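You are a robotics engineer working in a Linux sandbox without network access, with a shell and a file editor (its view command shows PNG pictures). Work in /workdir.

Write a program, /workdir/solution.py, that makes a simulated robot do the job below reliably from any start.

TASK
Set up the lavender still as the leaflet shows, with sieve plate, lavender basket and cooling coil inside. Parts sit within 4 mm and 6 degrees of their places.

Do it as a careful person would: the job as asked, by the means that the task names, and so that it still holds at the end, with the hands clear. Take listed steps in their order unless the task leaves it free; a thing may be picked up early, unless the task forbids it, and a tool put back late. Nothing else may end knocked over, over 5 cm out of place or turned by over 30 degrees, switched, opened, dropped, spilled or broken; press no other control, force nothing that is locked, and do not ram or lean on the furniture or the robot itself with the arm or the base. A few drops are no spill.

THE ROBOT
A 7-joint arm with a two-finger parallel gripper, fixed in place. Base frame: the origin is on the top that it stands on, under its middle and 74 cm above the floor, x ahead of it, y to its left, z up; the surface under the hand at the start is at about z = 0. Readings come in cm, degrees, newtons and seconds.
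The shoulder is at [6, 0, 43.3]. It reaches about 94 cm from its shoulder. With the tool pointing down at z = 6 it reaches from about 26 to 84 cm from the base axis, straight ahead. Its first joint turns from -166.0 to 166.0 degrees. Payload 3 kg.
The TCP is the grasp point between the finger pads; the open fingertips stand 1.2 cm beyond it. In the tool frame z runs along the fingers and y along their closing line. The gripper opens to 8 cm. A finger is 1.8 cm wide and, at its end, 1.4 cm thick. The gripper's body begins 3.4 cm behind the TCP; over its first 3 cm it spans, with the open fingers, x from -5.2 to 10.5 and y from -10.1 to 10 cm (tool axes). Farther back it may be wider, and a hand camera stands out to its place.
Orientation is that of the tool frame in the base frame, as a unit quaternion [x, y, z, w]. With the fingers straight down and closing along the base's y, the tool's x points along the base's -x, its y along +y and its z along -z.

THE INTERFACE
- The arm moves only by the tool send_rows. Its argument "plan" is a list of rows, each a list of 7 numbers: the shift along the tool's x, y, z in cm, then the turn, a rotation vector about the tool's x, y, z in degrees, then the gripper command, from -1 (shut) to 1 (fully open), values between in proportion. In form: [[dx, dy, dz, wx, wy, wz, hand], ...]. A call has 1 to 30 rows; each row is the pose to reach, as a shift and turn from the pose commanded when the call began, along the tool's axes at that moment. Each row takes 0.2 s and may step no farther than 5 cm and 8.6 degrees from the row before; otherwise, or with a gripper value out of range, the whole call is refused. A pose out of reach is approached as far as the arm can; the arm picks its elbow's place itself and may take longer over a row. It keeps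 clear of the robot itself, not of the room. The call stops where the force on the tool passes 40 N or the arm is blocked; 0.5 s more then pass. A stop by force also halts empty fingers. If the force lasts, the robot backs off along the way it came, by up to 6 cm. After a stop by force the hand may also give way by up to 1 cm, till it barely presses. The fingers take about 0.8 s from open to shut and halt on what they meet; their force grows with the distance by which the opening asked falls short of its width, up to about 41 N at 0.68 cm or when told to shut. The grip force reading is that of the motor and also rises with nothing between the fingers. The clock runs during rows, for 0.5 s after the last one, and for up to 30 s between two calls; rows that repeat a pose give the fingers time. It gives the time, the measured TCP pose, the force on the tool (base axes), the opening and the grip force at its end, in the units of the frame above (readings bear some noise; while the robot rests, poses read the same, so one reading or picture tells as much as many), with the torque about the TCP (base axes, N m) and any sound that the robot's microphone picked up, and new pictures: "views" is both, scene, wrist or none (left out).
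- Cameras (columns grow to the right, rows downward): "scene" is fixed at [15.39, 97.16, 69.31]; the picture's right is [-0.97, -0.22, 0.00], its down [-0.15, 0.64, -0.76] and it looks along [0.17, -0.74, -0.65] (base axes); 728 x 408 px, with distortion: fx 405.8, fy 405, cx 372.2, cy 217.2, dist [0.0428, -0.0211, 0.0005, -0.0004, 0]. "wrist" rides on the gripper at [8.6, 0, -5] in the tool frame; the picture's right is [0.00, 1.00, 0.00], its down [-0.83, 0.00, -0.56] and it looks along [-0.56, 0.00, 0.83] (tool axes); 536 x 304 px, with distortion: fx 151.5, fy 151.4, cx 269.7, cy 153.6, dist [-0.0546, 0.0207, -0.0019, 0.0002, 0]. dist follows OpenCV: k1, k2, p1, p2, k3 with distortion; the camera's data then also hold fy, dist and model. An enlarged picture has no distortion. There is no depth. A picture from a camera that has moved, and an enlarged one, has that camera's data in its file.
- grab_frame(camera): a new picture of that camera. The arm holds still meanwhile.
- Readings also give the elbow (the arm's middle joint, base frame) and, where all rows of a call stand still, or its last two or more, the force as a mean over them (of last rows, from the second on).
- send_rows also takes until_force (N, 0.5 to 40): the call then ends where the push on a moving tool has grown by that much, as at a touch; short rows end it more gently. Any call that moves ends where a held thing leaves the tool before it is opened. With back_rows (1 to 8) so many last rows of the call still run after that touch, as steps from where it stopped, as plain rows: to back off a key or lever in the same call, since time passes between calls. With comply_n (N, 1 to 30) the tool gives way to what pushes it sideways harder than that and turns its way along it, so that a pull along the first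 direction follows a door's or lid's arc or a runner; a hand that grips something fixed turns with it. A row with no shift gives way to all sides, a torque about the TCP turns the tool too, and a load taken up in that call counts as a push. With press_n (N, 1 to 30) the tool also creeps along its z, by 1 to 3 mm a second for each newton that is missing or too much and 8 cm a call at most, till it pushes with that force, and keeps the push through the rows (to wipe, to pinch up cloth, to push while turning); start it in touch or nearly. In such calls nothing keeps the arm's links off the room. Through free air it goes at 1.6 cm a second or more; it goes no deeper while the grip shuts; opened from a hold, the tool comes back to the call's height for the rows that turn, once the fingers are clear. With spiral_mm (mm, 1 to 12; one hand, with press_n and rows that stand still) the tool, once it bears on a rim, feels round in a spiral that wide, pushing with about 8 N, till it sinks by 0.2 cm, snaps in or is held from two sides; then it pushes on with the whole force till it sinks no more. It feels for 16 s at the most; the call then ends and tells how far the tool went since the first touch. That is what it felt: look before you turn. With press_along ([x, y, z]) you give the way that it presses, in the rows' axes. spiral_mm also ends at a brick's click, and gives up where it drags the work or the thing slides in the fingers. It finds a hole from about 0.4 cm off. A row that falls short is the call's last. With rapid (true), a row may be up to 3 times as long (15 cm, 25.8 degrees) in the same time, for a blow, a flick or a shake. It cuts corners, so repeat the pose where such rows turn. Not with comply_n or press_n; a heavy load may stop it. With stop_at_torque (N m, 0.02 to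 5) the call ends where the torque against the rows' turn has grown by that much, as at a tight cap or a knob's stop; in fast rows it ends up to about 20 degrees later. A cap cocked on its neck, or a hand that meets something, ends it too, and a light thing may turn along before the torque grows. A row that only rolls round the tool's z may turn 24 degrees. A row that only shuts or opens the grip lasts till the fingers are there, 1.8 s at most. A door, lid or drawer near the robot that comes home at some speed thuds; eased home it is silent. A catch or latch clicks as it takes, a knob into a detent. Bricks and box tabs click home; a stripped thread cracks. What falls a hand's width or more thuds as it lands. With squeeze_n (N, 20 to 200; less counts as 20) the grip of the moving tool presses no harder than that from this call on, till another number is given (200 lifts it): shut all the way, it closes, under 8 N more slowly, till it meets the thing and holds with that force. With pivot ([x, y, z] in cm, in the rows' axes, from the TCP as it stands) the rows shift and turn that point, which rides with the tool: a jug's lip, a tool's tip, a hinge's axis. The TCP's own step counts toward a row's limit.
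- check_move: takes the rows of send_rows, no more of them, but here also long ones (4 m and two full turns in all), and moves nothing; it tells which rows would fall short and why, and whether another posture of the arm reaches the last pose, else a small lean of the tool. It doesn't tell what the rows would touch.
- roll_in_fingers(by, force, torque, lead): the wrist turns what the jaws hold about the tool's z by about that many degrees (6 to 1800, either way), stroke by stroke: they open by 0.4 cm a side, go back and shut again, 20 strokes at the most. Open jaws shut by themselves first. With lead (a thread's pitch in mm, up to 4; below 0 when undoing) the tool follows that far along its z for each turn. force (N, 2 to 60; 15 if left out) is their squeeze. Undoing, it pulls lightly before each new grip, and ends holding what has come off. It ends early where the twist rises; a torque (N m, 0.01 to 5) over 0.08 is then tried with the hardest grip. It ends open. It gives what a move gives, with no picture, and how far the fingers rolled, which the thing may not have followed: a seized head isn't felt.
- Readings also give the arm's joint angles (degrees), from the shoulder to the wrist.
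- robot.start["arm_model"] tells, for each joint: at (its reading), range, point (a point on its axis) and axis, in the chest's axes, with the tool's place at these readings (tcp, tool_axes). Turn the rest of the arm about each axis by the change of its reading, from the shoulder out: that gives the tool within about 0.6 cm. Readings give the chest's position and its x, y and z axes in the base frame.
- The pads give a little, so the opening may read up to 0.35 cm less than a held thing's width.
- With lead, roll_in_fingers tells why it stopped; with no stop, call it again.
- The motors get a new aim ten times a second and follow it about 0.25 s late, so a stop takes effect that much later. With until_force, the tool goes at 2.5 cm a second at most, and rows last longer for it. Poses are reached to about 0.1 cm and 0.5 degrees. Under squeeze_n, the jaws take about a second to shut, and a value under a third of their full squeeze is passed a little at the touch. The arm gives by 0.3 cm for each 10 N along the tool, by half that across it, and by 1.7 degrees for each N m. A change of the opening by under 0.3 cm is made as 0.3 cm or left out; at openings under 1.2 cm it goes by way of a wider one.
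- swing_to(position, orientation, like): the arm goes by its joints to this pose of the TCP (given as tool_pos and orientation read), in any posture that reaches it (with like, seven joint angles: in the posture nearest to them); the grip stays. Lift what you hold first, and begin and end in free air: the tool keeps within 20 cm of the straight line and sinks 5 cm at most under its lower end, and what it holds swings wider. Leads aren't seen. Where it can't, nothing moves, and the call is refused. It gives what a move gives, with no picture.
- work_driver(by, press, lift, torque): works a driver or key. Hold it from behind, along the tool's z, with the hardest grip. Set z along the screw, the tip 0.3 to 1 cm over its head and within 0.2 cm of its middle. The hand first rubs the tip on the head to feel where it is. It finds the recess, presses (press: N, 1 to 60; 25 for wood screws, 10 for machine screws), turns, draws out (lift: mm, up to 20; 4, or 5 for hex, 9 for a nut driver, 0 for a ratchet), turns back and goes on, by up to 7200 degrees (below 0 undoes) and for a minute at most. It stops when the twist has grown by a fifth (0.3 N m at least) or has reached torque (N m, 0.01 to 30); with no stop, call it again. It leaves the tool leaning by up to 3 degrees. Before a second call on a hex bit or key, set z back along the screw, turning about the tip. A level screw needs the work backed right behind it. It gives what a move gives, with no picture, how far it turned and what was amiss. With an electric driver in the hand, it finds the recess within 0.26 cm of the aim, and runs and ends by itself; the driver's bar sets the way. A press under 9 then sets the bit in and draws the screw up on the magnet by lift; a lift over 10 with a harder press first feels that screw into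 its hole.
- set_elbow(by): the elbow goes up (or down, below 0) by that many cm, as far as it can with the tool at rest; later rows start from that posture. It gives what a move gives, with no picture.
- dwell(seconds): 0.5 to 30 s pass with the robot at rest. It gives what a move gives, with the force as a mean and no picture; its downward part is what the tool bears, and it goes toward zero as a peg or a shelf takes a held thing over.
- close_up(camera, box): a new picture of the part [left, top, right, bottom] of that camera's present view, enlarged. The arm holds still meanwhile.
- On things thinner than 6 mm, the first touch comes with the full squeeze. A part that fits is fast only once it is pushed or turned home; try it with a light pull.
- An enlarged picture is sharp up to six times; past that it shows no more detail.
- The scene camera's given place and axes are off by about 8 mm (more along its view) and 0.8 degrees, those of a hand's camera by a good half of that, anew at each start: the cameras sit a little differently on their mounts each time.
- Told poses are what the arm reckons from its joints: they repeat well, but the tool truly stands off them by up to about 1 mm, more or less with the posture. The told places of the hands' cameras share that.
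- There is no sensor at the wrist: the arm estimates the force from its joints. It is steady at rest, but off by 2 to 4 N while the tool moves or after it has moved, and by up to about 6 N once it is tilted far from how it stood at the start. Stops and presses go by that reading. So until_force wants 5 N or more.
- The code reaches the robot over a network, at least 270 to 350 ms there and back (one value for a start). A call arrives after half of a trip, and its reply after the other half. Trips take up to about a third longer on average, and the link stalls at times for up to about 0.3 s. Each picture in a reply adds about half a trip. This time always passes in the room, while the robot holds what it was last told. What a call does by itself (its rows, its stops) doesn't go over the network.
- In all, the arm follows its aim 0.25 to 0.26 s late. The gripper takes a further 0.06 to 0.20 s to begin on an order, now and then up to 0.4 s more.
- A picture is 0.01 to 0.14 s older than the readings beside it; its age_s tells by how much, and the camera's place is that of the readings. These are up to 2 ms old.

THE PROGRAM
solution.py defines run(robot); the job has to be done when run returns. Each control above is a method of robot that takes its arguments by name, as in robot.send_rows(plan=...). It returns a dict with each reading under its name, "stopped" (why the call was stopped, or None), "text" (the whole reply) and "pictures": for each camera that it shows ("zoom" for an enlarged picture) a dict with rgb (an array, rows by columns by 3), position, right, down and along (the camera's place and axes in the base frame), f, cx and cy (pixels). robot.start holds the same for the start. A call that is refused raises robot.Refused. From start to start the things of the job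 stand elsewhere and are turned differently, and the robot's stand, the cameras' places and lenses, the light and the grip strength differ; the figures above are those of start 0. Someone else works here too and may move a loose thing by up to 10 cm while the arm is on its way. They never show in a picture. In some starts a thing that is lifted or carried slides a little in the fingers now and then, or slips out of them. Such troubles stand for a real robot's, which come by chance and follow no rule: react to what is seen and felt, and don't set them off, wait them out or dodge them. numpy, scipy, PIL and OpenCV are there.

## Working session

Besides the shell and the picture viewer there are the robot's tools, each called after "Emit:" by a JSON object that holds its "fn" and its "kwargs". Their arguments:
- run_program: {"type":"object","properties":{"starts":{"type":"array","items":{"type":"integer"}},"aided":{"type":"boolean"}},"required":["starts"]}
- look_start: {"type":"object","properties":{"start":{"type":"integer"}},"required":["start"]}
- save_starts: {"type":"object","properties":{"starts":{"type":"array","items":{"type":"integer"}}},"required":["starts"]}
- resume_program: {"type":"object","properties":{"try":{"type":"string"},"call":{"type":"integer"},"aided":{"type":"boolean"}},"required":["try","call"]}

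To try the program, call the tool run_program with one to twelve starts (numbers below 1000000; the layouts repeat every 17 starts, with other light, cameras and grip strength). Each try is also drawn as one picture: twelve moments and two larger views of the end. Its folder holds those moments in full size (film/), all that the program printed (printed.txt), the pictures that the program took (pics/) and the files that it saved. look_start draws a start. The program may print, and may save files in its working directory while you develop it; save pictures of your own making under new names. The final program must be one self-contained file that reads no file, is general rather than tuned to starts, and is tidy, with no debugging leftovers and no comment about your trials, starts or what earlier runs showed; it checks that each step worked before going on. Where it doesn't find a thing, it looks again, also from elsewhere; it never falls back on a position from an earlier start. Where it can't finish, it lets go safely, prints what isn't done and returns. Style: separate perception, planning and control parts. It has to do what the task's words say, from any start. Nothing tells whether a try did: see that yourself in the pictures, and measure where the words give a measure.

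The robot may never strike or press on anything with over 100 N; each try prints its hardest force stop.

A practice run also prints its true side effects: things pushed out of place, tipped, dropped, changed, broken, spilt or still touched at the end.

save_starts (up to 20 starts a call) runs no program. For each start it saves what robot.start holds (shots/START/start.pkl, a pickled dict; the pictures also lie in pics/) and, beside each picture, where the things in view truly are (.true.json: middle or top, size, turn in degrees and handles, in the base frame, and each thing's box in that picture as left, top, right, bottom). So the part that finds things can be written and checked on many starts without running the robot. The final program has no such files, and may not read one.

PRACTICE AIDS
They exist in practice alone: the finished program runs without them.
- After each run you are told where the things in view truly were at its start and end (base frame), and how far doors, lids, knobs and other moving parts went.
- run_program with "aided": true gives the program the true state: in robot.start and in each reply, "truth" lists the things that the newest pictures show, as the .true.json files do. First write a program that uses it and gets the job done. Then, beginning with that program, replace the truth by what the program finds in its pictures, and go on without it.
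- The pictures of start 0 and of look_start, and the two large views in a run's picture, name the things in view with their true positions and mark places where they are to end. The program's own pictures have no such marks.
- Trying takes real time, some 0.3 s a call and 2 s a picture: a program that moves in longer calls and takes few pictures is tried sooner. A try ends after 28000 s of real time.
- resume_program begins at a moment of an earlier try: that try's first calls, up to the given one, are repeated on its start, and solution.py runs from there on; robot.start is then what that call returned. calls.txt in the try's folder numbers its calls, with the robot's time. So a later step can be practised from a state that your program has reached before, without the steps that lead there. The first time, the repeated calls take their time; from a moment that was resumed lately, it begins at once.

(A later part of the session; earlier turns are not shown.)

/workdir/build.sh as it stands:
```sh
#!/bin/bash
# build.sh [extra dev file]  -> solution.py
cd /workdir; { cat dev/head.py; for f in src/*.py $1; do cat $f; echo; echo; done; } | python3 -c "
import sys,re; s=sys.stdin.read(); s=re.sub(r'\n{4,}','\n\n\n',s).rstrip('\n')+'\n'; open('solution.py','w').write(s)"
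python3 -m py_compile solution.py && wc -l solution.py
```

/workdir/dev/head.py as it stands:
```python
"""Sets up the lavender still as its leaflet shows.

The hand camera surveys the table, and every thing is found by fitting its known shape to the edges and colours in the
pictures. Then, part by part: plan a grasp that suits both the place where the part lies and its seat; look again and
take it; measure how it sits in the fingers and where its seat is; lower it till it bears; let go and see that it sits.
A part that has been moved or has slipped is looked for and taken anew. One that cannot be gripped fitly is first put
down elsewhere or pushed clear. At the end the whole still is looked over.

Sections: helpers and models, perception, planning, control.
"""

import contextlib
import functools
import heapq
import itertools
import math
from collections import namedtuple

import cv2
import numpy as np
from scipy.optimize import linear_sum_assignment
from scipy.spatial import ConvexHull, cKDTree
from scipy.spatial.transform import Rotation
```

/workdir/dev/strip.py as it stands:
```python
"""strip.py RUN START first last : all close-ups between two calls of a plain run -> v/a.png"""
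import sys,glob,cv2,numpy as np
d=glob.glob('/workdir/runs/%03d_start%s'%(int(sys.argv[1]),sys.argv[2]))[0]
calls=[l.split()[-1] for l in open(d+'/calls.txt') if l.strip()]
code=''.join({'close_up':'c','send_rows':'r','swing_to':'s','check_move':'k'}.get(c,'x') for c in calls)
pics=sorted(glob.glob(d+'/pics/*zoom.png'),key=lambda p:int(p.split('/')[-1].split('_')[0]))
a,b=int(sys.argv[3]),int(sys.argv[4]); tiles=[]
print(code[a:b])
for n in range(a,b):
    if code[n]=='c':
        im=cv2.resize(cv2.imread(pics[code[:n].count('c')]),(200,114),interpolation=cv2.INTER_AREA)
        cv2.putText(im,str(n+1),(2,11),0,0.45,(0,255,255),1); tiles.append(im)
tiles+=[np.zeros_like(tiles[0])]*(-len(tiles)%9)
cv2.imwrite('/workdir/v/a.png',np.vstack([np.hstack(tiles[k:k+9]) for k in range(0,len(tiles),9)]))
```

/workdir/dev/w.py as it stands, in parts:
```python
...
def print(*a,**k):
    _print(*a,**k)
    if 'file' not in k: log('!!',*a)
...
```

```bash
cd /workdir/dev && export OMP_NUM_THREADS=1; S=$(python3 -c "
import numpy as np
o=[]
for seed in range(700):
    r=np.random.default_rng(seed); r.integers(17)
    if int(r.integers(14))==11: o.append(seed)
print(*o[:40])"); echo $S; set -- $S; A="${@:1:20}"; B="${@:21:20}"; (python3 p5.py -r $A > /tmp/a.txt 2>&1 & python3 p5.py -r $B > /tmp/b.txt 2>&1; wait); cat /tmp/a.txt /tmp/b.txt
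```

```text
5 14 17 28 50 55 72 76 77 100 104 108 120 122 125 144 146 159 163 170 181 198 234 236 255 262 276 287 289 320 340 343 353 369 370 381 394 398 444 461
ok  5 L11 coil 86 [50.  2.] cl2.0 seat c6 3s
ok  14 L2 coil 86 [43.  3.] cl0.0 park86 c8 | seat c6 15s
ok  17 L12 coil 86 [59.  6.] cl2.0 seat c5 1s
ok  28 L11 coil 86 [56. -5.] cl0.1 park86 c7 | seat c6 12s
ok  50 L13 coil 86 [ 31. -38.] cl2.0 park86 c7 | seat c6 14s
BAD 55 L16 coil 86 [ 10. -11.] cl0.2 nudge[ 3. -1.] o8 t40 | NOWAY 124s
ok  72 L16 coil 86 [ 10. -25.] cl0.1 nudge[-11.  -6.] o0 t13 | seat c5 10s
ok  76 L9 coil 86 [ 46. -31.] cl2.0 seat c8 2s
ok  77 L1 coil 86 [ 59. -44.] cl0.3 park86 c9 | seat c7 7s
ok  100 L13 coil 86 [ 30. -32.] cl2.0 seat c4 1s
ok  104 L11 coil 86 [44. -8.] cl0.1 seat c6 3s
ok  108 L0 coil 86 [ 57. -16.] cl0.1 park86 c13 | seat c6 9s
BAD 120 L5 coil 86 [28. -8.] cl-1.0 NOWAY 98s
ok  122 L14 coil 86 [49. -2.] cl0.2 seat c7 5s
ok  125 L7 coil 86 [ 36. -46.] cl0.1 seat c11 4s
ok  144 L5 coil 86 [ 12. -29.] cl0.2 seat c4 1s
ok  146 L14 coil 86 [41. 13.] cl0.0 park86 c8 | seat c6 20s
ok  159 L14 coil 86 [39.  6.] cl0.1 seat c11 7s
ok  163 L7 coil 86 [ 36. -31.] cl2.0 seat c9 8s
ok  170 L13 coil 86 [ 36. -30.] cl2.0 seat c6 6s
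ok  181 L11 coil 86 [60.  2.] cl0.1 nudge[-9.  3.] o8 t26 | seat c6 12s
ok  198 L6 coil 86 [51. 10.] cl2.0 seat c6 3s
ok  234 L7 coil 86 [ 53. -29.] cl1.7 nudge[-13.   0.] o8 t13 | seat c6 15s
ok  236 L9 coil 86 [ 33. -25.] cl2.0 park86 c9 | seat c6 30s
ok  255 L2 coil 86 [42. 26.] cl2.0 seat c6 2s
ok  262 L12 coil 86 [43.  7.] cl0.0 park86 c12 | seat c8 12s
ok  276 L10 coil 86 [31. -5.] cl0.2 park86 c10 | seat c7 18s
ok  287 L15 coil 86 [ 50. -13.] cl0.1 park0 c6 | seat c4 14s
ok  289 L11 coil 86 [60. -7.] cl0.1 park86 c8 | seat c6 10s
ok  320 L5 coil 86 [ 14. -18.] cl0.6 seat c6 3s
ok  340 L0 coil 86 [39. -1.] cl0.1 nudge[12.  3.] o0 t26 | seat c5 15s
ok  343 L0 coil 86 [45. -2.] cl2.0 seat c6 5s
ok  353 L2 coil 86 [50. 10.] cl2.0 seat c6 2s
ok  369 L13 coil 86 [ 35. -26.] cl2.0 seat c10 20s
ok  370 L5 coil 86 [ 15. -22.] cl0.1 nudge[-11.  -6.] o8 t13 | seat c7 14s
ok  381 L13 coil 86 [ 42. -34.] cl2.0 seat c7 3s
ok  394 L4 coil 86 [ 34. -16.] cl0.0 nudge[-11.  -6.] o8 t26 | seat c6 11s
ok  398 L15 coil 86 [ 49. -24.] cl0.1 nudge[ 3. 12.] o8 t0 | park86 c10 | seat c6 18s
ok  444 L11 coil 86 [40.  5.] cl0.1 seat c5 1s
ok  461 L16 coil 86 [ -8. -36.] cl2.0 seat c4 1s
```

```bash
cd /workdir && echo "BALK={n:5 for n in ('spirit burner','large ring','sieve plate','onion dome','funnel','tall cooler','cooling coil','swan neck','thermometer')}" > dev/cfg.py && ./build.sh dev/w.py
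```

```text
2787 solution.py
```

Emit:
{"fn": "run_program", "kwargs": {"starts": [244,237], "aided": true}}

```text
start 244: the program ran to its end; ended at 1733 s after 1003 calls; force stops 0; side effects: none; picture: runs/052_start244/film.png
truly, at the start (base frame, cm): still stand middle [26.3, 7.7, 6.7], turned -88.0 degrees; spirit burner middle [3.7, 31.7, 2.3], turned -6.0 degrees; large ring middle [22.3, 34.4, 0.5], turned 4.0 degrees; boiler middle [40.6, 33.7, 3.9], turned 167.0 degrees; sieve plate middle [34.3, 44.2, 1.2], turned 6.0 degrees; short column middle [34.6, 60.7, 3.8], turned 77.0 degrees; lavender basket middle [21.1, 47.9, 3.6], turned 75.0 degrees; onion dome middle [20.6, 61.4, 3.5], turned -135.0 degrees; blue flask middle [15.5, -14.5, 2.6], turned -69.0 degrees; funnel middle [49.7, -10.2, 1.8], turned 27.0 degrees; small ring middle [25.7, -21.4, 0.5], turned -86.0 degrees; cooling coil middle [47.5, 12.4, 2.3], turned -46.0 degrees; swan neck middle [42.1, -26.7, 5.7], turned -89.0 degrees; thermometer middle [48.7, -29.8, 1.4], turned 155.0 degrees; lavender plant middle [63.7, -25.5, 15.9], turned -90.0 degrees; oil phial middle [64.5, -4.0, 4.0], turned -70.0 degrees
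truly, at the end (base frame, cm): still stand middle [26.3, 7.7, 6.7], turned -88.0 degrees; large ring middle [25.8, 15.3, 8.5], turned 32.0 degrees; boiler middle [26.0, 14.7, 12.0], turned 108.0 degrees; short column middle [26.0, 14.7, 18.6], turned 88.0 degrees; onion dome middle [26.0, 14.6, 24.8], turned 122.0 degrees; blue flask middle [26.6, -1.2, 4.8], turned 99.0 degrees; small ring middle [27.3, -1.3, 12.5], turned -88.0 degrees; tall cooler middle [26.7, -1.3, 17.1], turned 17.0 degrees; cooling coil middle [26.7, -1.3, 17.5], turned 170.0 degrees; swan neck middle [26.3, 6.7, 28.2], turned -87.0 degrees; thermometer middle [26.0, 14.7, 33.1], turned -87.0 degrees
spirit burner: balked
spirit burner: balked
spirit burner: balked
spirit burner: balked
spirit burner: balked
spirit burner: it would not go in with that grip
large ring: balked
large ring: balked
large ring: balked
large ring: balked
large ring: balked
large ring: it would not go in with that grip
sieve plate: balked
sieve plate: balked
sieve plate: balked
sieve plate: balked
sieve plate: balked
sieve plate: it would not go in with that grip
onion dome: balked
onion dome: balked
onion dome: balked
onion dome: balked
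onion dome: balked
onion dome: it would not go in with that grip
funnel: balked
funnel: balked
funnel: balked
funnel: balked
funnel: balked
funnel: it would not go in with that grip
tall cooler: balked
tall cooler: balked
tall cooler: balked
tall cooler: balked
tall cooler: balked
tall cooler: it would not go in with that grip
cooling coil: balked
cooling coil: balked
cooling coil: balked
cooling coil: balked
cooling coil: balked
cooling coil: it would not go in with that grip
cooling coil: it is not clearly seen in its seat
swan neck: balked
swan neck: balked
swan neck: balked
swan neck: balked
swan neck: balked
swan neck: it would not go in with that grip
thermometer: balked
thermometer: balked
thermometer: balked
thermometer: balked
thermometer: balked
thermometer: it would not go in with that grip
The still is set up.

start 237: the program ran to its end; ended at 1645 s after 928 calls; force stops 2, the hardest at 56 N; side effects: none; picture: runs/052_start237/film.png
truly, at the start (base frame, cm): still stand middle [28.6, -15.1, 6.7], turned 52.0 degrees; spirit burner middle [22.8, 8.0, 2.3], turned -116.0 degrees; large ring middle [44.0, 10.6, 0.5], turned -160.0 degrees; boiler middle [57.3, -2.6, 3.9], turned -127.0 degrees; sieve plate middle [25.7, 20.5, 1.2], turned 137.0 degrees; short column middle [70.1, 8.0, 3.8], turned -22.0 degrees; lavender basket middle [43.5, 34.2, 3.6], turned 44.0 degrees; onion dome middle [59.2, 24.1, 3.5], turned 53.0 degrees; blue flask middle [-10.1, -44.5, 2.6], turned 151.0 degrees; funnel middle [-1.0, -52.6, 1.8], turned -119.0 degrees; small ring middle [1.0, -24.2, 0.5], turned -152.0 degrees; tall cooler middle [-6.9, -32.4, 5.0], turned -108.0 degrees; cooling coil middle [15.1, -34.8, 7.0], turned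 -135.0 degrees; swan neck middle [15.2, -44.7, 5.7], turned -135.0 degrees; thermometer middle [27.3, -41.6, 1.4], turned 163.0 degrees; oil phial middle [52.7, -41.4, 4.0], turned -129.0 degrees
truly, at the end (base frame, cm): still stand middle [28.4, -15.1, 6.7], turned 51.0 degrees; large ring middle [24.0, -21.2, 8.5], turned 171.0 degrees; boiler middle [24.0, -20.5, 12.0], turned 132.0 degrees; short column middle [24.0, -20.5, 18.6], turned -59.0 degrees; onion dome middle [24.0, -20.4, 24.8], turned -93.0 degrees; blue flask middle [34.1, -8.0, 4.8], turned 132.0 degrees; funnel middle [34.1, -8.1, 7.8], turned -27.0 degrees; small ring middle [34.7, -7.9, 12.5], turned -69.0 degrees; tall cooler middle [34.0, -8.1, 17.1], turned -7.0 degrees; cooling coil middle [34.0, -8.1, 17.5], turned -90.0 degrees; swan neck middle [29.0, -14.2, 28.2], turned 51.0 degrees; thermometer middle [24.0, -20.5, 33.1], turned 53.0 degrees
spirit burner: it is not under the hand
spirit burner: balked
spirit burner: balked
spirit burner: balked
spirit burner: balked
spirit burner: balked
spirit burner: it would not go in with that grip
large ring: balked
large ring: balked
large ring: balked
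large ring: balked
large ring: balked
large ring: it would not go in with that grip
sieve plate: balked
sieve plate: balked
sieve plate: balked
sieve plate: balked
sieve plate: balked
sieve plate: it would not go in with that grip
onion dome: balked
onion dome: balked
onion dome: balked
onion dome: balked
onion dome: balked
onion dome: it would not go in with that grip
funnel: balked
funnel: balked
funnel: balked
funnel: balked
funnel: balked
funnel: it would not go in with that grip
tall cooler: balked
tall cooler: balked
tall cooler: balked
tall cooler: balked
tall cooler: balked
tall cooler: it would not go in with that grip
cooling coil: balked
cooling coil: balked
cooling coil: balked
cooling coil: balked
cooling coil: balked
cooling coil: it would not go in with that grip
swan neck: balked
swan neck: balked
swan neck: balked
swan neck: balked
swan neck: balked
swan neck: it would not go in with that grip
thermometer: balked
thermometer: balked
thermometer: balked
thermometer: balked
thermometer: balked
thermometer: it would not go in with that grip
The still is set up.
```

```bash
cd /workdir; : > dev/cfg.py; ./build.sh; grep -n "passed its limit" runs/052_start237/log.txt | cut -c1-260; n=$(grep -n "passed its limit" runs/052_start237/log.txt | head -1 | cut -d: -f1); sed -n "$((n-14)),$((n+8))p" runs/052_start237/log.txt | cut -c1-240; echo ....; n=$(grep -n "passed its limit" runs/052_start237/log.txt | tail -1 | cut -d: -f1); sed -n "$((n-10)),$((n+8))p" runs/052_start237/log.txt | cut -c1-240
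```

```text
2645 solution.py
67: 129  284s   stop send_rows stopped in row 10: the force on the tool passed its limit at 56 N (the readings are from after the stop); the commanded pose is now the measured one [-2.6, 2.7, 3.0] [24.17, -20.55, 4.17]
399: 873 1341s   stop send_rows stopped in row 7: the force on the tool passed its limit at 40 N (the readings are from after the stop); the commanded pose is now the measured one [-2.4, 0.8, 0.4] [27.22, -41.56, 2.23]
  87  202s  FIND spirit burner
  90  205s REFUSED swing_to it found no way there; nothing [ -77.   72.   82.  151.  -79.   83. -148.] [ -93.   79.   83.  166.  -86.   90. -146.]
  92  206s REFUSED swing_to it found no way there; nothing [ -85.   72.   82.  158.  -81.   83. -147.] [ -93.   79.   83.  166.  -86.   90. -146.]
  93  206s REFUSED swing_to it found no way there; nothing [ -85.   72.   82.  158.  -81.   83. -147.] [ -89.   75.   83.  162.  -84.   87. -147.]
 102  216s   EXAMINE spirit burner True 2 views best 77 [26.2   3.74  2.25] err[-0.    0.14 -0.05] tilt 0.0/0 1s
 102  237s  plan spirit burner c10.6(2.8 6.3) grasp [0.   0.   1.86] w 5.0 tilts 8 8 open 7.0 6.2 depth 0.0 0.7 22s
 107  250s     refit spirit burner s0.64 err[ 0.03  0.16 -0.05] tilt 0.0/0
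 110  254s     refit spirit burner s0.68 err[ 0.02  0.12 -0.05] tilt 0.0/0
 116  260s   held [44, 62, 63, 64] shift [-0.01  0.01  0.07] [ 0. -0. -0.] err[ 0.02  0.14 -0.03] tilt 0.1/0 toseat [ 2.02 24.26  0.32] 0.1 w4.90 F [-2.5, 0.9, -2.5]
 116  260s  insert spirit burner c5.7 [ 24.2  -20.52   2.2 ] tilt 8 [ -57.   14.    9.  162.   16.   11. -155.]
 122  274s     support stand 48 err[-0.08  0.03  0.  ] tilt 0.0/0 yaw-0.1
 122  274s   held [64, 68, 67, 67, 48] shift [-0.01  0.01  0.07] [ 0. -0. -0.] err[0.02 0.11 0.01] tilt 0.2/0 toseat [ 3.72 -4.21  8.87] 0.2 w4.90 F [-1.6, 1.5, 0.1]
 128  281s     support stand 48 err[-0.09  0.04  0.  ] tilt 0.0/0 yaw-0.3
 128  281s   held [47, 62, 62, 61, 48] shift [-0.04 -0.08  0.1 ] [ 0. -0. -0.] err[-0.03 -0.    0.01] tilt 0.1/0 toseat [ 0.01 -0.05  1.36] 0.1 w4.90 F [-1.6, 1.6, -1.0]
 129  284s   stop send_rows stopped in row 10: the force on the tool passed its limit at 56 N (the readings are from after the stop); the commanded pose is now the measured one [-2.6, 2.7, 3.0] [24.17, -20.55, 4.17]
 130  285s   held [34, 49, 60, 61] shift [-0.04 -0.07  0.18] [ 0.  -2.8 -0. ] err[ 0.   -0.04 -0.02] tilt 2.8/4 toseat [-0.05 -0.14  0.28] 2.8 w4.93 F [-2.6, 2.7, 3.0]
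 134  290s   left stayed/came [57, 16] open 6.20
 135  290s   sits [16, 63, 63] err[-0.07  0.05 -0.05] tilt 0.0/0 rel [-0.23  0.    0.  ]
 135  290s ===== large ring
 135  293s  plan large ring c9.1(0.4 0.9) grasp [ 0.   -4.6   1.38] w 1.2000000000000002 tilts 0 0 open 3.2 2.4000000000000004 depth 0.0 1.4 2s
 141  298s     refit large ring s0.68 err[0.16 1.3  0.  ] tilt 0.0/0 yaw0.2
 144  302s     refit large ring s0.67 err[0.16 1.29 0.  ] tilt 0.0/0 yaw0.3
 150  308s   held [30, 61, 61, 65, 61] shift [-0.01  0.14 -0.04] [ 0.  -0.  -0.5] err[-0.    0.06  0.02] tilt 0.3/0 yaw-0.0 toseat [19.51 32.04 -5.49] 28.3 w1.26 F [-1.9, 4.6, -2.3]
....
 857 1320s   held [47, 54, 57, 63] shift [-0.   -0.12  0.04] [-0.  -0.8 -0. ] err[-0.11  0.06  0.01] tilt 1.1/2 yaw-0.7 toseat [  3.27 -21.2  -12.21] 111.9 w3.36 F [-1.9, 0.1, -0.6]
 859 1324s !! thermometer: balked
 860 1324s   held [38, 70, 69, 69] shift [-0.03  0.1   0.03] [-0.  -0.8 -0. ] err[0.03 0.11 0.04] tilt 0.6/2 yaw-0.6 toseat [-0.05  0.05  4.02] 0.6 w3.36 F [-2.2, 2.0, -1.6]
 861 1325s !! thermometer: balked
 862 1326s   held [64, 70, 66, 66] shift [-0.03  0.1   0.03] [-0.  -0.8 -0. ] err[0.04 0.09 0.05] tilt 0.6/2 yaw-0.5 toseat [-0.04  0.03  4.03] 0.6 w3.36 F [-2.3, 2.0, -1.5]
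 863 1327s !! thermometer: balked
 864 1328s   held [66, 69, 67, 67] shift [-0.03  0.1   0.03] [-0.  -0.8 -0. ] err[0.04 0.09 0.05] tilt 0.6/2 yaw-0.5 toseat [-0.04  0.03  4.03] 0.6 w3.34 F [-2.3, 2.0, -1.8]
 865 1328s !! thermometer: balked
 866 1329s   held [65, 69, 67, 67] shift [-0.03  0.1   0.03] [-0.  -0.8 -0. ] err[0.04 0.09 0.05] tilt 0.6/2 yaw-0.5 toseat [-0.04  0.03  4.03] 0.6 w3.34 F [-2.3, 1.9, -1.7]
 867 1330s !! thermometer: balked
 873 1341s   stop send_rows stopped in row 7: the force on the tool passed its limit at 40 N (the readings are from after the stop); the commanded pose is now the measured one [-2.4, 0.8, 0.4] [27.22, -41.56, 2.23]
 878 1347s   left stayed/came [55, 16] open 5.33
 878 1347s !! thermometer: it would not go in with that grip
 878 1347s  FIND thermometer
 888 1356s   EXAMINE thermometer True 3 views best 81 [ 27.24 -41.54   1.45] err[-0.06  0.06  0.05] tilt 0.6/0 yaw0.2 1s
 888 1357s  plan thermometer c6.3(0.4 5.4) grasp [0.  0.  2.2] w 3.33 tilts 1 0 open 5.33 4.53 depth 0.0 1.5 1s
 894 1363s     refit thermometer s0.54 err[-0.07  0.08  0.05] tilt 0.6/0 yaw-1.0
 897 1365s     refit thermometer s0.52 err[-0.09  0.12  0.05] tilt 0.6/0 yaw-2.4
 903 1370s   held [45, 48, 48, 47] shift [-0.  0. -0.] [0. 0. 0.] err[-0.03  0.05 -0.01] tilt 0.7/0 yaw-2.3 toseat [  3.26 -21.11 -29.13] 110.3 w3.38 F [-3.1, -1.6, -1.2]
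```

```bash
cd /workdir && ./build.sh && cp solution.py dev/final_e.py && awk 'length>120' solution.py | wc -l && grep -c "pickle\|truth\|BALK" solution.py
```

```text
2645 solution.py
0
0
```

Emit:
{"fn": "run_program", "kwargs": {"starts": [248,249,250,251,252,253]}}

```text
start 248: the program ran to its end; ended at 875 s after 502 calls; force stops 0; side effects: none; picture: runs/053_start248/film.png
truly, at the start (base frame, cm): still stand middle [35.0, 7.9, 6.7], turned -174.0 degrees; spirit burner middle [42.2, 58.5, 2.3], turned -177.0 degrees; large ring middle [27.7, 37.3, 0.5], turned -93.0 degrees; boiler middle [43.2, 35.6, 3.9], turned -72.0 degrees; sieve plate middle [11.1, 29.9, 1.2], turned 82.0 degrees; short column middle [39.7, 49.0, 3.8], turned 30.0 degrees; lavender basket middle [24.0, 52.4, 3.6], turned 125.0 degrees; onion dome middle [30.6, 24.6, 3.5], turned -117.0 degrees; blue flask middle [20.1, -12.5, 2.6], turned -66.0 degrees; funnel middle [33.0, -39.4, 1.8], turned -149.0 degrees; small ring middle [30.0, -17.0, 0.5], turned -95.0 degrees; tall cooler middle [15.3, -28.4, 5.0], turned -75.0 degrees; cooling coil middle [42.8, -13.4, 7.0], turned -97.0 degrees; swan neck middle [48.9, -21.2, 5.7], turned -97.0 degrees; thermometer middle [31.4, -30.4, 1.4], turned 70.0 degrees; leaflet middle [60.9, 43.0, 13.3], turned -90.0 degrees
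truly, at the end (base frame, cm): still stand middle [35.0, 7.9, 6.7], turned -174.0 degrees; spirit burner middle [42.0, 8.6, 4.5], turned 169.0 degrees; large ring middle [42.1, 8.0, 8.5], turned -174.0 degrees; boiler middle [42.0, 8.7, 12.0], turned -103.0 degrees; short column middle [42.0, 8.7, 18.6], turned -13.0 degrees; onion dome middle [42.0, 8.7, 24.8], turned -150.0 degrees; blue flask middle [26.1, 7.1, 4.8], turned 144.0 degrees; funnel middle [26.1, 7.0, 7.8], turned -162.0 degrees; small ring middle [25.5, 7.3, 12.5], turned 66.0 degrees; tall cooler middle [26.1, 7.0, 17.1], turned 40.0 degrees; cooling coil middle [26.1, 7.0, 17.5], turned -65.0 degrees; swan neck middle [34.0, 7.9, 28.2], turned -174.0 degrees; thermometer middle [41.9, 8.7, 33.1], turned -173.0 degrees
The still is set up.

start 249: the program ran to its end; ended at 949 s after 556 calls; force stops 1, the hardest at 40 N; side effects: none; picture: runs/053_start249/film.png
truly, at the start (base frame, cm): still stand middle [28.4, 8.1, 6.7], turned -92.0 degrees; spirit burner middle [4.7, 27.6, 2.3], turned 138.0 degrees; large ring middle [28.2, 36.2, 0.5], turned -80.0 degrees; boiler middle [38.8, 54.9, 3.9], turned -134.0 degrees; sieve plate middle [11.6, 40.2, 1.2], turned -142.0 degrees; short column middle [25.6, 56.0, 3.8], turned -75.0 degrees; lavender basket middle [12.0, 58.2, 3.6], turned -35.0 degrees; onion dome middle [44.7, 25.9, 3.5], turned 87.0 degrees; blue flask middle [22.5, -31.2, 2.6], turned -115.0 degrees; funnel middle [42.0, -5.3, 1.8], turned 109.0 degrees; small ring middle [24.3, -18.0, 0.5], turned -91.0 degrees; cooling coil middle [53.2, -1.3, 2.3], turned -166.0 degrees; swan neck middle [45.7, -26.8, 5.7], turned -108.0 degrees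; oil phial middle [66.5, 8.0, 4.0], turned -84.0 degrees; oil phial middle [64.5, -4.0, 4.0], turned -70.0 degrees; oil phial middle [67.5, 2.5, 4.0], turned -104.0 degrees
truly, at the end (base frame, cm): still stand middle [28.5, 8.1, 6.7], turned -92.0 degrees; large ring middle [29.4, 15.1, 8.5], turned -92.0 degrees; boiler middle [28.7, 15.3, 12.0], turned 54.0 degrees; short column middle [28.7, 15.3, 18.6], turned -108.0 degrees; onion dome middle [28.7, 15.2, 24.8], turned 83.0 degrees; blue flask middle [28.3, -0.8, 4.8], turned 73.0 degrees; small ring middle [28.9, -0.9, 12.5], turned -92.0 degrees; tall cooler middle [28.3, -0.9, 17.1], turned 179.0 degrees; cooling coil middle [28.3, -0.9, 17.5], turned -8.0 degrees; swan neck middle [28.5, 7.3, 28.2], turned -92.0 degrees; thermometer middle [28.7, 15.3, 33.1], turned -92.0 degrees
cooling coil: it has left the fingers
cooling coil: it is not clearly seen in its seat
The still is set up.

start 250: the program ran to its end; ended at 1006 s after 580 calls; force stops 1, the hardest at 40 N; side effects: none; picture: runs/053_start250/film.png
truly, at the start (base frame, cm): still stand middle [27.6, 25.3, 6.7], turned -91.0 degrees; spirit burner middle [12.7, 40.3, 2.3], turned 157.0 degrees; large ring middle [19.0, 53.2, 0.5], turned -106.0 degrees; boiler middle [41.0, 53.2, 3.9], turned -46.0 degrees; sieve plate middle [43.4, 41.1, 1.2], turned 173.0 degrees; short column middle [41.3, 65.6, 3.8], turned 93.0 degrees; lavender basket middle [14.0, 68.8, 3.6], turned -129.0 degrees; onion dome middle [30.6, 69.8, 3.5], turned 155.0 degrees; blue flask middle [24.4, -23.1, 2.6], turned 45.0 degrees; funnel middle [43.9, 18.7, 1.8], turned 5.0 degrees; small ring middle [23.9, 0.2, 0.5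], turned -73.0 degrees; tall cooler middle [40.0, -23.9, 5.0], turned 49.0 degrees; cooling coil middle [49.4, -0.3, 2.3], turned 4.0 degrees; swan neck middle [42.0, -7.0, 5.7], turned -90.0 degrees; thermometer middle [54.8, 22.3, 1.4], turned 128.0 degrees; leaflet middle [61.0, 51.8, 13.3], turned -93.0 degrees
truly, at the end (base frame, cm): still stand middle [27.6, 25.3, 6.7], turned -91.0 degrees; spirit burner middle [27.7, 32.4, 4.5], turned 106.0 degrees; large ring middle [27.4, 31.7, 8.5], turned 149.0 degrees; boiler middle [27.8, 32.4, 12.0], turned -47.0 degrees; short column middle [27.8, 32.3, 18.6], turned 82.0 degrees; onion dome middle [27.7, 32.4, 24.8], turned 155.0 degrees; blue flask middle [27.4, 16.3, 4.8], turned -6.0 degrees; funnel middle [27.4, 16.3, 7.8], turned 94.0 degrees; small ring middle [28.0, 16.3, 12.5], turned -91.0 degrees; tall cooler middle [27.3, 16.3, 17.1], turned 157.0 degrees; cooling coil middle [27.3, 16.3, 17.5], turned -153.0 degrees; swan neck middle [27.5, 24.4, 28.2], turned -92.0 degrees; thermometer middle [27.8, 32.4, 33.1], turned -92.0 degrees
onion dome: it is not under the hand
cooling coil: it had to be pushed to where the hand has room
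cooling coil: it had to be put down tilted, and may have settled otherwise
cooling coil: it is not clearly seen in its seat
The still is set up.

start 251: the program ran to its end; ended at 933 s after 531 calls; force stops 0; side effects: none; picture: runs/053_start251/film.png
truly, at the start (base frame, cm): still stand middle [26.6, -12.6, 6.7], turned -136.0 degrees; spirit burner middle [28.4, 25.3, 2.3], turned -10.0 degrees; large ring middle [43.9, 6.3, 0.5], turned -131.0 degrees; boiler middle [56.9, -3.4, 3.9], turned -156.0 degrees; sieve plate middle [49.2, 16.5, 1.2], turned -140.0 degrees; short column middle [70.2, 7.3, 3.8], turned 56.0 degrees; lavender basket middle [32.7, 16.6, 3.6], turned -20.0 degrees; onion dome middle [54.9, 25.9, 3.5], turned -108.0 degrees; funnel middle [25.0, -45.3, 1.8], turned 84.0 degrees; small ring middle [6.0, -30.7, 0.5], turned -135.0 degrees; tall cooler middle [-11.8, -27.4, 5.0], turned -154.0 degrees; cooling coil middle [40.2, -32.0, 2.3], turned -26.0 degrees; swan neck middle [14.1, -45.3, 5.7], turned -135.0 degrees; thermometer middle [-5.2, -31.8, 1.4], turned 151.0 degrees; leaflet middle [75.6, -11.1, 13.3], turned -137.0 degrees; oil phial middle [52.7, -41.4, 4.0], turned -129.0 degrees
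truly, at the end (base frame, cm): still stand middle [26.6, -12.6, 6.7], turned -136.0 degrees; spirit burner middle [31.6, -7.7, 4.5], turned -106.0 degrees; large ring middle [32.1, -8.2, 8.5], turned -136.0 degrees; boiler middle [31.6, -7.6, 12.0], turned -112.0 degrees; short column middle [31.6, -7.6, 18.6], turned 40.0 degrees; onion dome middle [31.7, -7.6, 24.8], turned -154.0 degrees; blue flask middle [20.1, -18.9, 4.8], turned -64.0 degrees; funnel middle [20.1, -18.9, 7.8], turned 89.0 degrees; small ring middle [20.6, -19.3, 12.5], turned -136.0 degrees; tall cooler middle [20.2, -18.9, 17.1], turned -110.0 degrees; cooling coil middle [20.2, -18.9, 17.5], turned 179.0 degrees; swan neck middle [26.0, -13.2, 28.2], turned -135.0 degrees; thermometer middle [31.7, -7.6, 33.1], turned -137.0 degrees
cooling coil: it is not clearly seen in its seat
The still is set up.

start 252: the program ran to its end; ended at 636 s after 401 calls; force stops 0; side effects: none; picture: runs/053_start252/film.png
truly, at the start (base frame, cm): still stand middle [27.2, 19.2, 6.7], turned -93.0 degrees; spirit burner middle [20.7, 52.3, 2.3], turned 121.0 degrees; large ring middle [3.9, 26.0, 0.5], turned 86.0 degrees; boiler middle [39.4, 49.7, 3.9], turned -80.0 degrees; sieve plate middle [-2.4, 41.1, 1.2], turned 114.0 degrees; short column middle [29.8, 66.5, 3.8], turned 57.0 degrees; lavender basket middle [9.0, 63.6, 3.6], turned 84.0 degrees; onion dome middle [43.9, 65.6, 3.5], turned 92.0 degrees; blue flask middle [23.5, -30.7, 2.6], turned -144.0 degrees; funnel middle [48.2, 13.9, 1.8], turned 35.0 degrees; small ring middle [24.3, -6.8, 0.5], turned -112.0 degrees; tall cooler middle [51.4, 1.2, 5.0], turned 25.0 degrees; cooling coil middle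 [42.7, 4.9, 2.3], turned 34.0 degrees; swan neck middle [42.0, -12.0, 5.7], turned -90.0 degrees; thermometer middle [31.9, -26.6, 1.4], turned 164.0 degrees; oil phial middle [66.5, 18.0, 4.0], turned -84.0 degrees
truly, at the end (base frame, cm): still stand middle [27.2, 19.2, 6.7], turned -93.0 degrees; large ring middle [27.3, 26.7, 8.5], turned 27.0 degrees; boiler middle [27.5, 26.2, 12.0], turned -83.0 degrees; short column middle [27.5, 26.2, 18.6], turned 35.0 degrees; onion dome middle [27.5, 26.2, 24.8], turned 78.0 degrees; blue flask middle [69.6, -28.5, 2.2], turned -173.0 degrees; funnel middle [48.2, 13.9, 1.8], turned 35.0 degrees; small ring middle [24.3, -6.8, 0.5], turned -112.0 degrees; tall cooler middle [51.4, 1.2, 5.0], turned 25.0 degrees; cooling coil middle [42.7, 4.9, 2.3], turned 34.0 degrees; swan neck middle [42.0, -12.0, 5.7], turned -90.0 degrees; thermometer middle [31.9, -26.6, 1.4], turned 164.0 degrees
large ring: it has moved in the fingers, or its seat has
large ring: there was no place to put it but where it came from
blue flask: it has left the fingers
blue flask: it is not where it was
Stopped: the blue flask is not to be seen.
Not in place: blue flask, funnel, small ring, tall cooler, cooling coil, swan neck, thermometer.

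start 253: the program ran to its end; ended at 855 s after 504 calls; force stops 0; side effects: none; picture: runs/053_start253/film.png
truly, at the start (base frame, cm): still stand middle [27.9, 11.4, 6.7], turned -90.0 degrees; spirit burner middle [39.0, 40.4, 2.3], turned 75.0 degrees; large ring middle [26.8, 41.3, 0.5], turned -90.0 degrees; boiler middle [50.5, 7.7, 3.9], turned -30.0 degrees; sieve plate middle [13.4, 29.2, 1.2], turned -38.0 degrees; short column middle [33.2, 64.4, 3.8], turned -39.0 degrees; lavender basket middle [41.1, 50.0, 3.6], turned 31.0 degrees; onion dome middle [15.5, 56.4, 3.5], turned 104.0 degrees; blue flask middle [39.2, -38.2, 2.6], turned 61.0 degrees; funnel middle [35.0, -22.0, 2.4], turned -90.0 degrees; small ring middle [23.4, -17.9, 0.5], turned -80.0 degrees; tall cooler middle [19.7, -29.4, 5.0], turned -109.0 degrees; cooling coil middle [50.5, -19.6, 2.3], turned -176.0 degrees; swan neck middle [42.0, -22.0, 5.7], turned -90.0 degrees; thermometer middle [52.4, -4.8, 1.4], turned -146.0 degrees; parts board middle [38.5, -22.0, 2.9], turned -90.0 degrees
truly, at the end (base frame, cm): still stand middle [27.8, 11.6, 6.7], turned -90.0 degrees; large ring middle [27.5, 18.1, 8.5], turned 150.0 degrees; boiler middle [27.8, 18.6, 12.0], turned 29.0 degrees; short column middle [27.8, 18.6, 18.6], turned -68.0 degrees; onion dome middle [27.9, 18.6, 24.8], turned 74.0 degrees; blue flask middle [27.9, 2.7, 4.8], turned 172.0 degrees; small ring middle [28.5, 2.6, 12.5], turned -90.0 degrees; tall cooler middle [27.8, 2.7, 17.1], turned -30.0 degrees; cooling coil middle [27.8, 2.7, 17.5], turned -102.0 degrees; swan neck middle [27.8, 10.6, 28.2], turned -90.0 degrees; thermometer middle [27.8, 18.6, 33.1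], turned -90.0 degrees
small ring: it has moved in the fingers, or its seat has
cooling coil: it is not clearly seen in its seat
The still is set up.
```

```bash
cd /workdir; python3 dev/strip.py 53 252 280 401
```

```text
crcrrcrcsssrcckrckrrrrcssrssrcscsscsscscsscscssscscsscsscsscsscssccscsccscsccscsccscsccscsccsccscsccscsccscsccscsccscsccr
```

View /workdir/v/a.png

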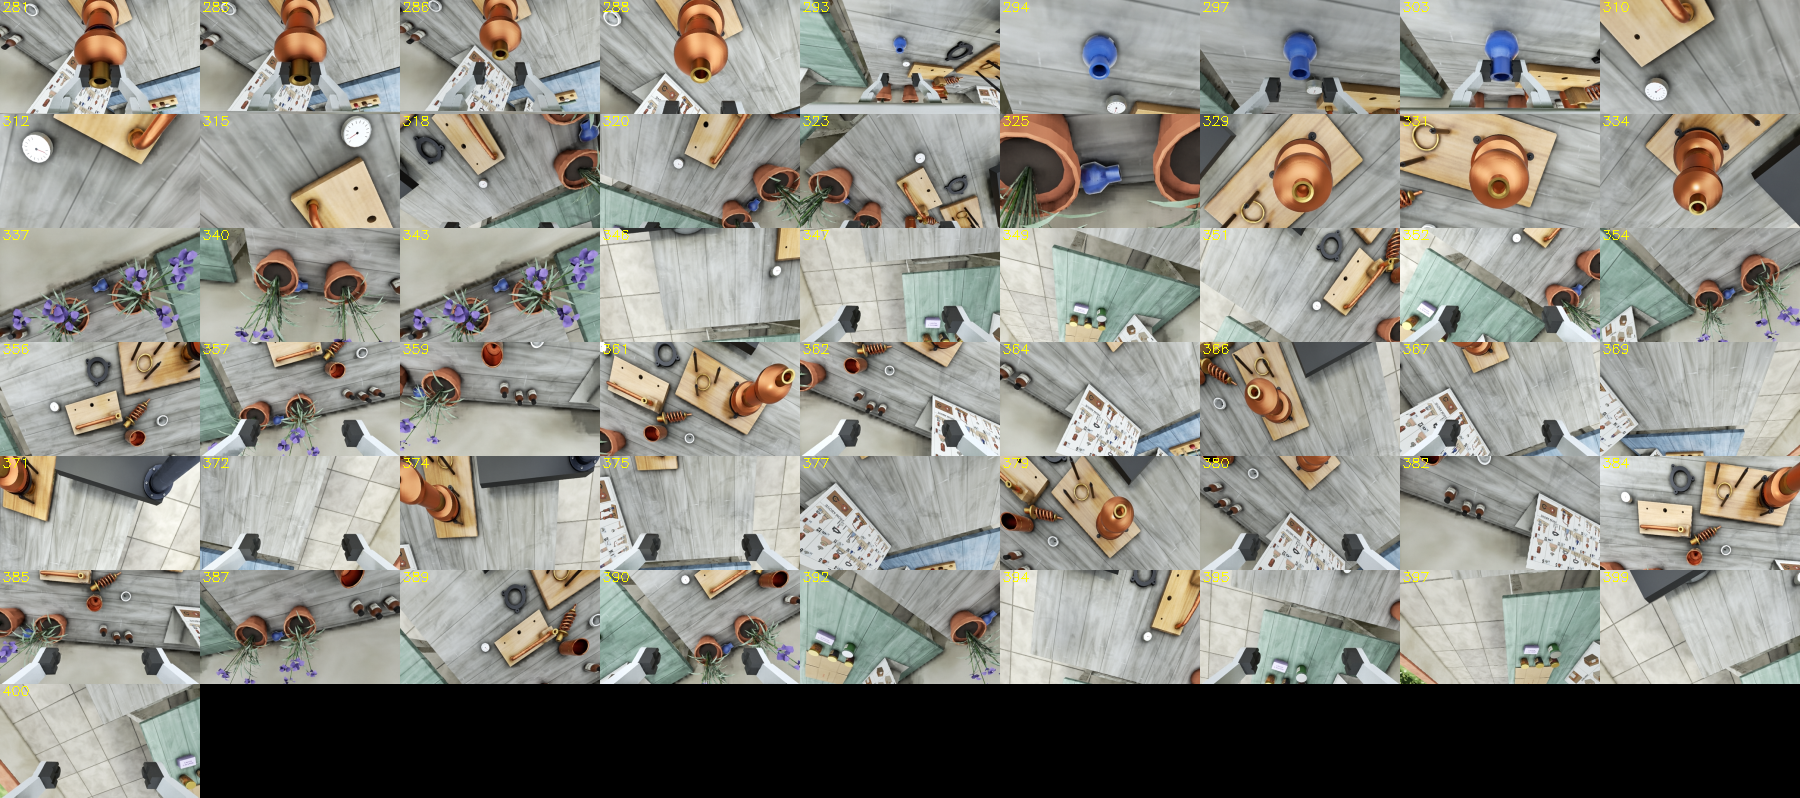

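View /workdir/runs/053_start252/film.png

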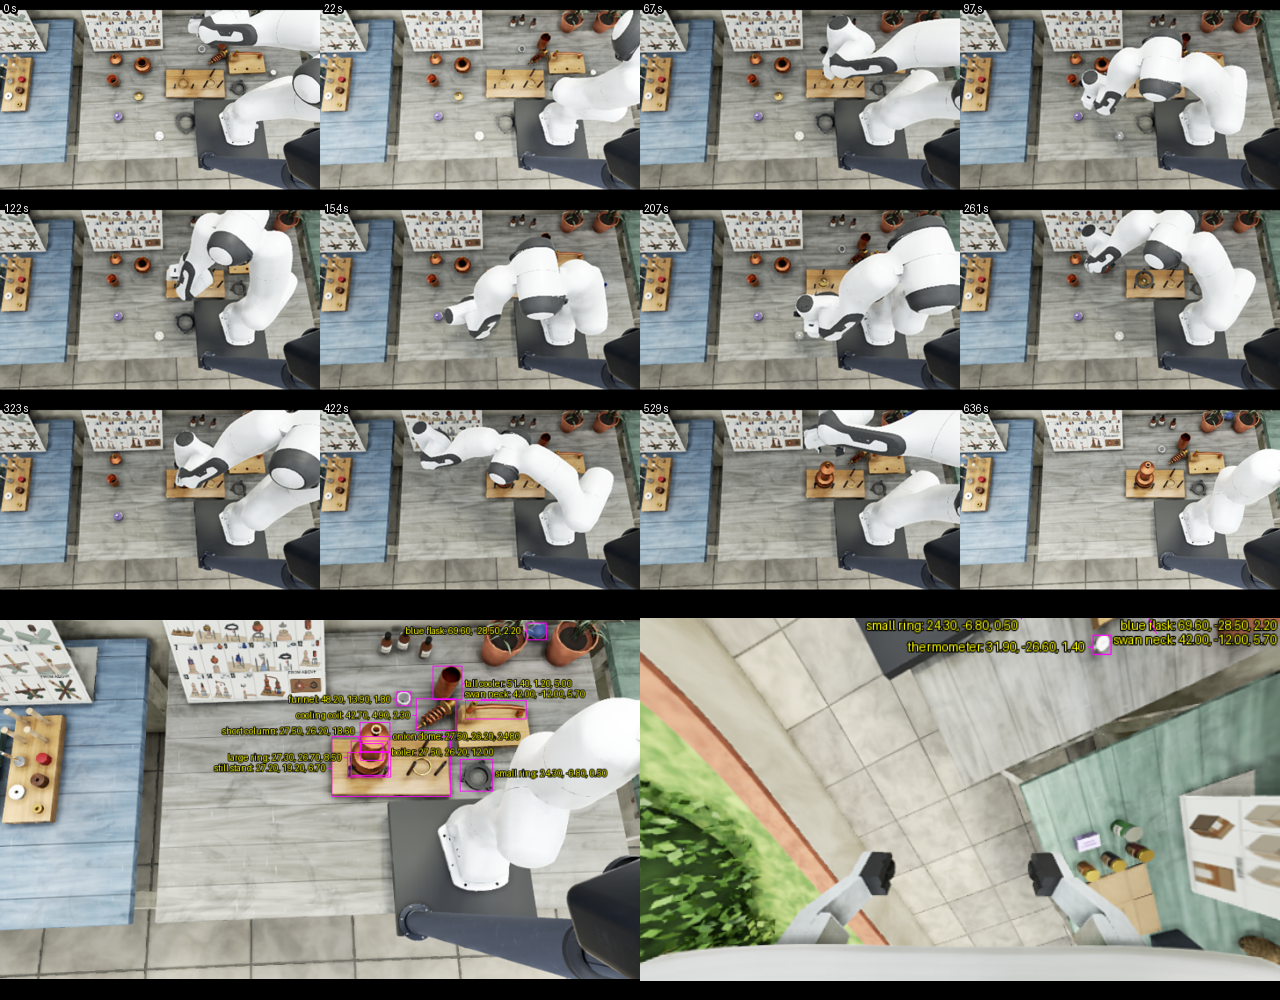

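```bash
cd /workdir && cat dev/slips.py; python3 dev/slips.py 14; sed -n 300,309p runs/053_start252/calls.txt
```

```text
import glob,re,sys,numpy as np
rows=[];tries=0
for d in sorted(glob.glob('/workdir/runs/0[2-9]*')):
    run=int(d.split('/')[-1][:3])
    try: L=open(d+'/log.txt').read().split('\n')
    except OSError: continue
    if run<int(sys.argv[1]) or not any('===== spirit' in l for l in L): continue
    tries+=1; part=None; phase=''
    for i,l in enumerate(L):
        if '=====' in l: part=l.split('===== ')[1]; phase='pick'
        if ' plan ' in l: phase='pick'; held=0
        if re.search(r' (insert|PARK) ',l): phase='carry'; goal=re.search(r'\[(.*?)\]',l).group(1).split()
        if '  held' in l and phase=='carry': phase='seat'
        if 'left the fingers' in l and '!!' in l:
            s=next((m for m in L[i::-1][:6] if ' stop ' in m),'')
            p=re.findall(r'\[([^\[\]]*)\]',s); p=np.array(eval(p[-1])) if p else None
            after=next((m for m in L[i:] if 'EXAMINE '+part+' True' in m or '=====' in m or 'Stopped' in m),'')
            e=re.search(r'best \d+ \[(.*?)\].*tilt ([\d.]+)/',after)
            q=np.array(e.group(1).split(),float) if e else None
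            print(d.split('/')[-1].replace('_start',':'),'%-16s'%part,'%-6s'%phase,'swing' if 'swing_to' in s else 'rows ' if s else '-    ','z %5.1f'%p[2] if p is not None else '       ',
                  ('tilt %3.0f z %4.1f moved %4.1f'%(float(e.group(2)),q[2],np.linalg.norm((q-p)[:2]) if p is not None else -1)) if e else after[10:70])
print(tries,'tries')
020:7 sieve plate      pick   rows  z   5.9  ===== short column
021:10 spirit burner    seat   rows  z   8.0  !! Stopped: the spirit burner could not be seated
021:7 tall cooler      carry  swing z  19.6  !! Stopped: the tall cooler could not be seated
022:1 cooling coil     pick   rows  z   8.9 tilt  85 z  2.2 moved  4.8
022:2 spirit burner    pick   rows  z   4.5 tilt   0 z  2.2 moved  4.7
022:2 funnel           pick   rows  z   4.7 tilt  64 z  1.4 moved  6.9
022:6 lavender basket  carry  swing z  25.5 
023:6 blue flask       carry  swing z  10.8 tilt   0 z  2.7 moved  0.9
024:2 tall cooler      carry  swing z  18.7 tilt  90 z  2.9 moved 10.4
024:6 short column     carry  swing z   9.4 tilt   0 z  3.8 moved  0.2
024:6 onion dome       carry  swing z  33.7 tilt 124 z  2.9 moved 14.1
024:6 small ring       pick   rows  z   3.5 tilt   0 z  0.5 moved  4.0
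025:16 sieve plate      carry  swing z   6.7 tilt   0 z  1.4 moved  3.2
028:20 spirit burner    seat   rows  z  10.3 tilt   0 z  4.5 moved  0.1
028:22 short column     carry  swing z  15.7 tilt  91 z  2.9 moved 12.5
028:44 tall cooler      carry  swing z  11.9 tilt   0 z  5.0 moved  4.6
028:44 tall cooler      carry  swing z  22.4 tilt  90 z  2.9 moved 10.9
030:107 blue flask       pick   rows  z   8.9 tilt 108 z  1.9 moved  7.2
031:121 onion dome       pick   rows  z   7.3 tilt 124 z  2.9 moved  2.1
031:123 blue flask       pick   swing z  16.3  !! Stopped: the blue flask is not to be seen.
032:136 spirit burner    carry  swing z   9.9 tilt 134 z  1.7 moved  8.6
032:136 funnel           carry  swing z  24.1 tilt  62 z  1.4 moved  2.7
032:136 small ring       pick   rows  z   3.8 tilt   0 z  0.5 moved  3.0
032:139 cooling coil     pick   rows  z   5.0 tilt  89 z  2.4 moved  6.5
032:150 spirit burner    carry  swing z   9.4 tilt   0 z  2.2 moved 10.7
033:154 sieve plate      carry  swing z   4.7 tilt   0 z  1.2 moved  1.0
033:157 spirit burner    seat   rows  z   9.3 tilt   9 z  4.9 moved  0.5
033:157 sieve plate      carry  swing z  12.8 tilt   0 z  1.3 moved 14.7
033:157 short column     carry  swing z  15.7 tilt  90 z  2.9 moved 22.1
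033:157 onion dome       carry  swing z  21.4 tilt 124 z  2.9 moved 19.1
034:164 lavender basket  carry  swing z  19.0 tilt   0 z  3.5 moved  3.8
034:164 cooling coil     pick   rows  z   8.8 tilt  85 z  2.2 moved  9.4
034:166 short column     carry  swing z  20.8 tilt  91 z  2.9 moved 16.3
034:169 blue flask       carry  swing z  16.2 tilt  90 z  2.2 moved  5.8
044:224 lavender basket  carry  swing z  23.3 tilt  86 z  2.4 moved 10.1
049:230 short column     carry  swing z  21.0 tilt  91 z  2.8 moved 17.4
049:233 small ring       pick   rows  z   7.5 tilt   0 z  0.5 moved  4.0
049:233 thermometer      carry  swing z  15.7  !! Stopped: the thermometer is not to be seen.
049:234 short column     carry  swing z  20.6  !! Stopped: the short column is not to be seen.
73 tries
300 468.2 s send_rows
301 470.7 s send_rows
302 471.7 s send_rows
303 472.0 s close_up
304 474.1 s swing_to
305 476.6 s swing_to
306 478.9 s send_rows
307 481.7 s swing_to
308 484.5 s swing_to
309 486.3 s send_rows
```

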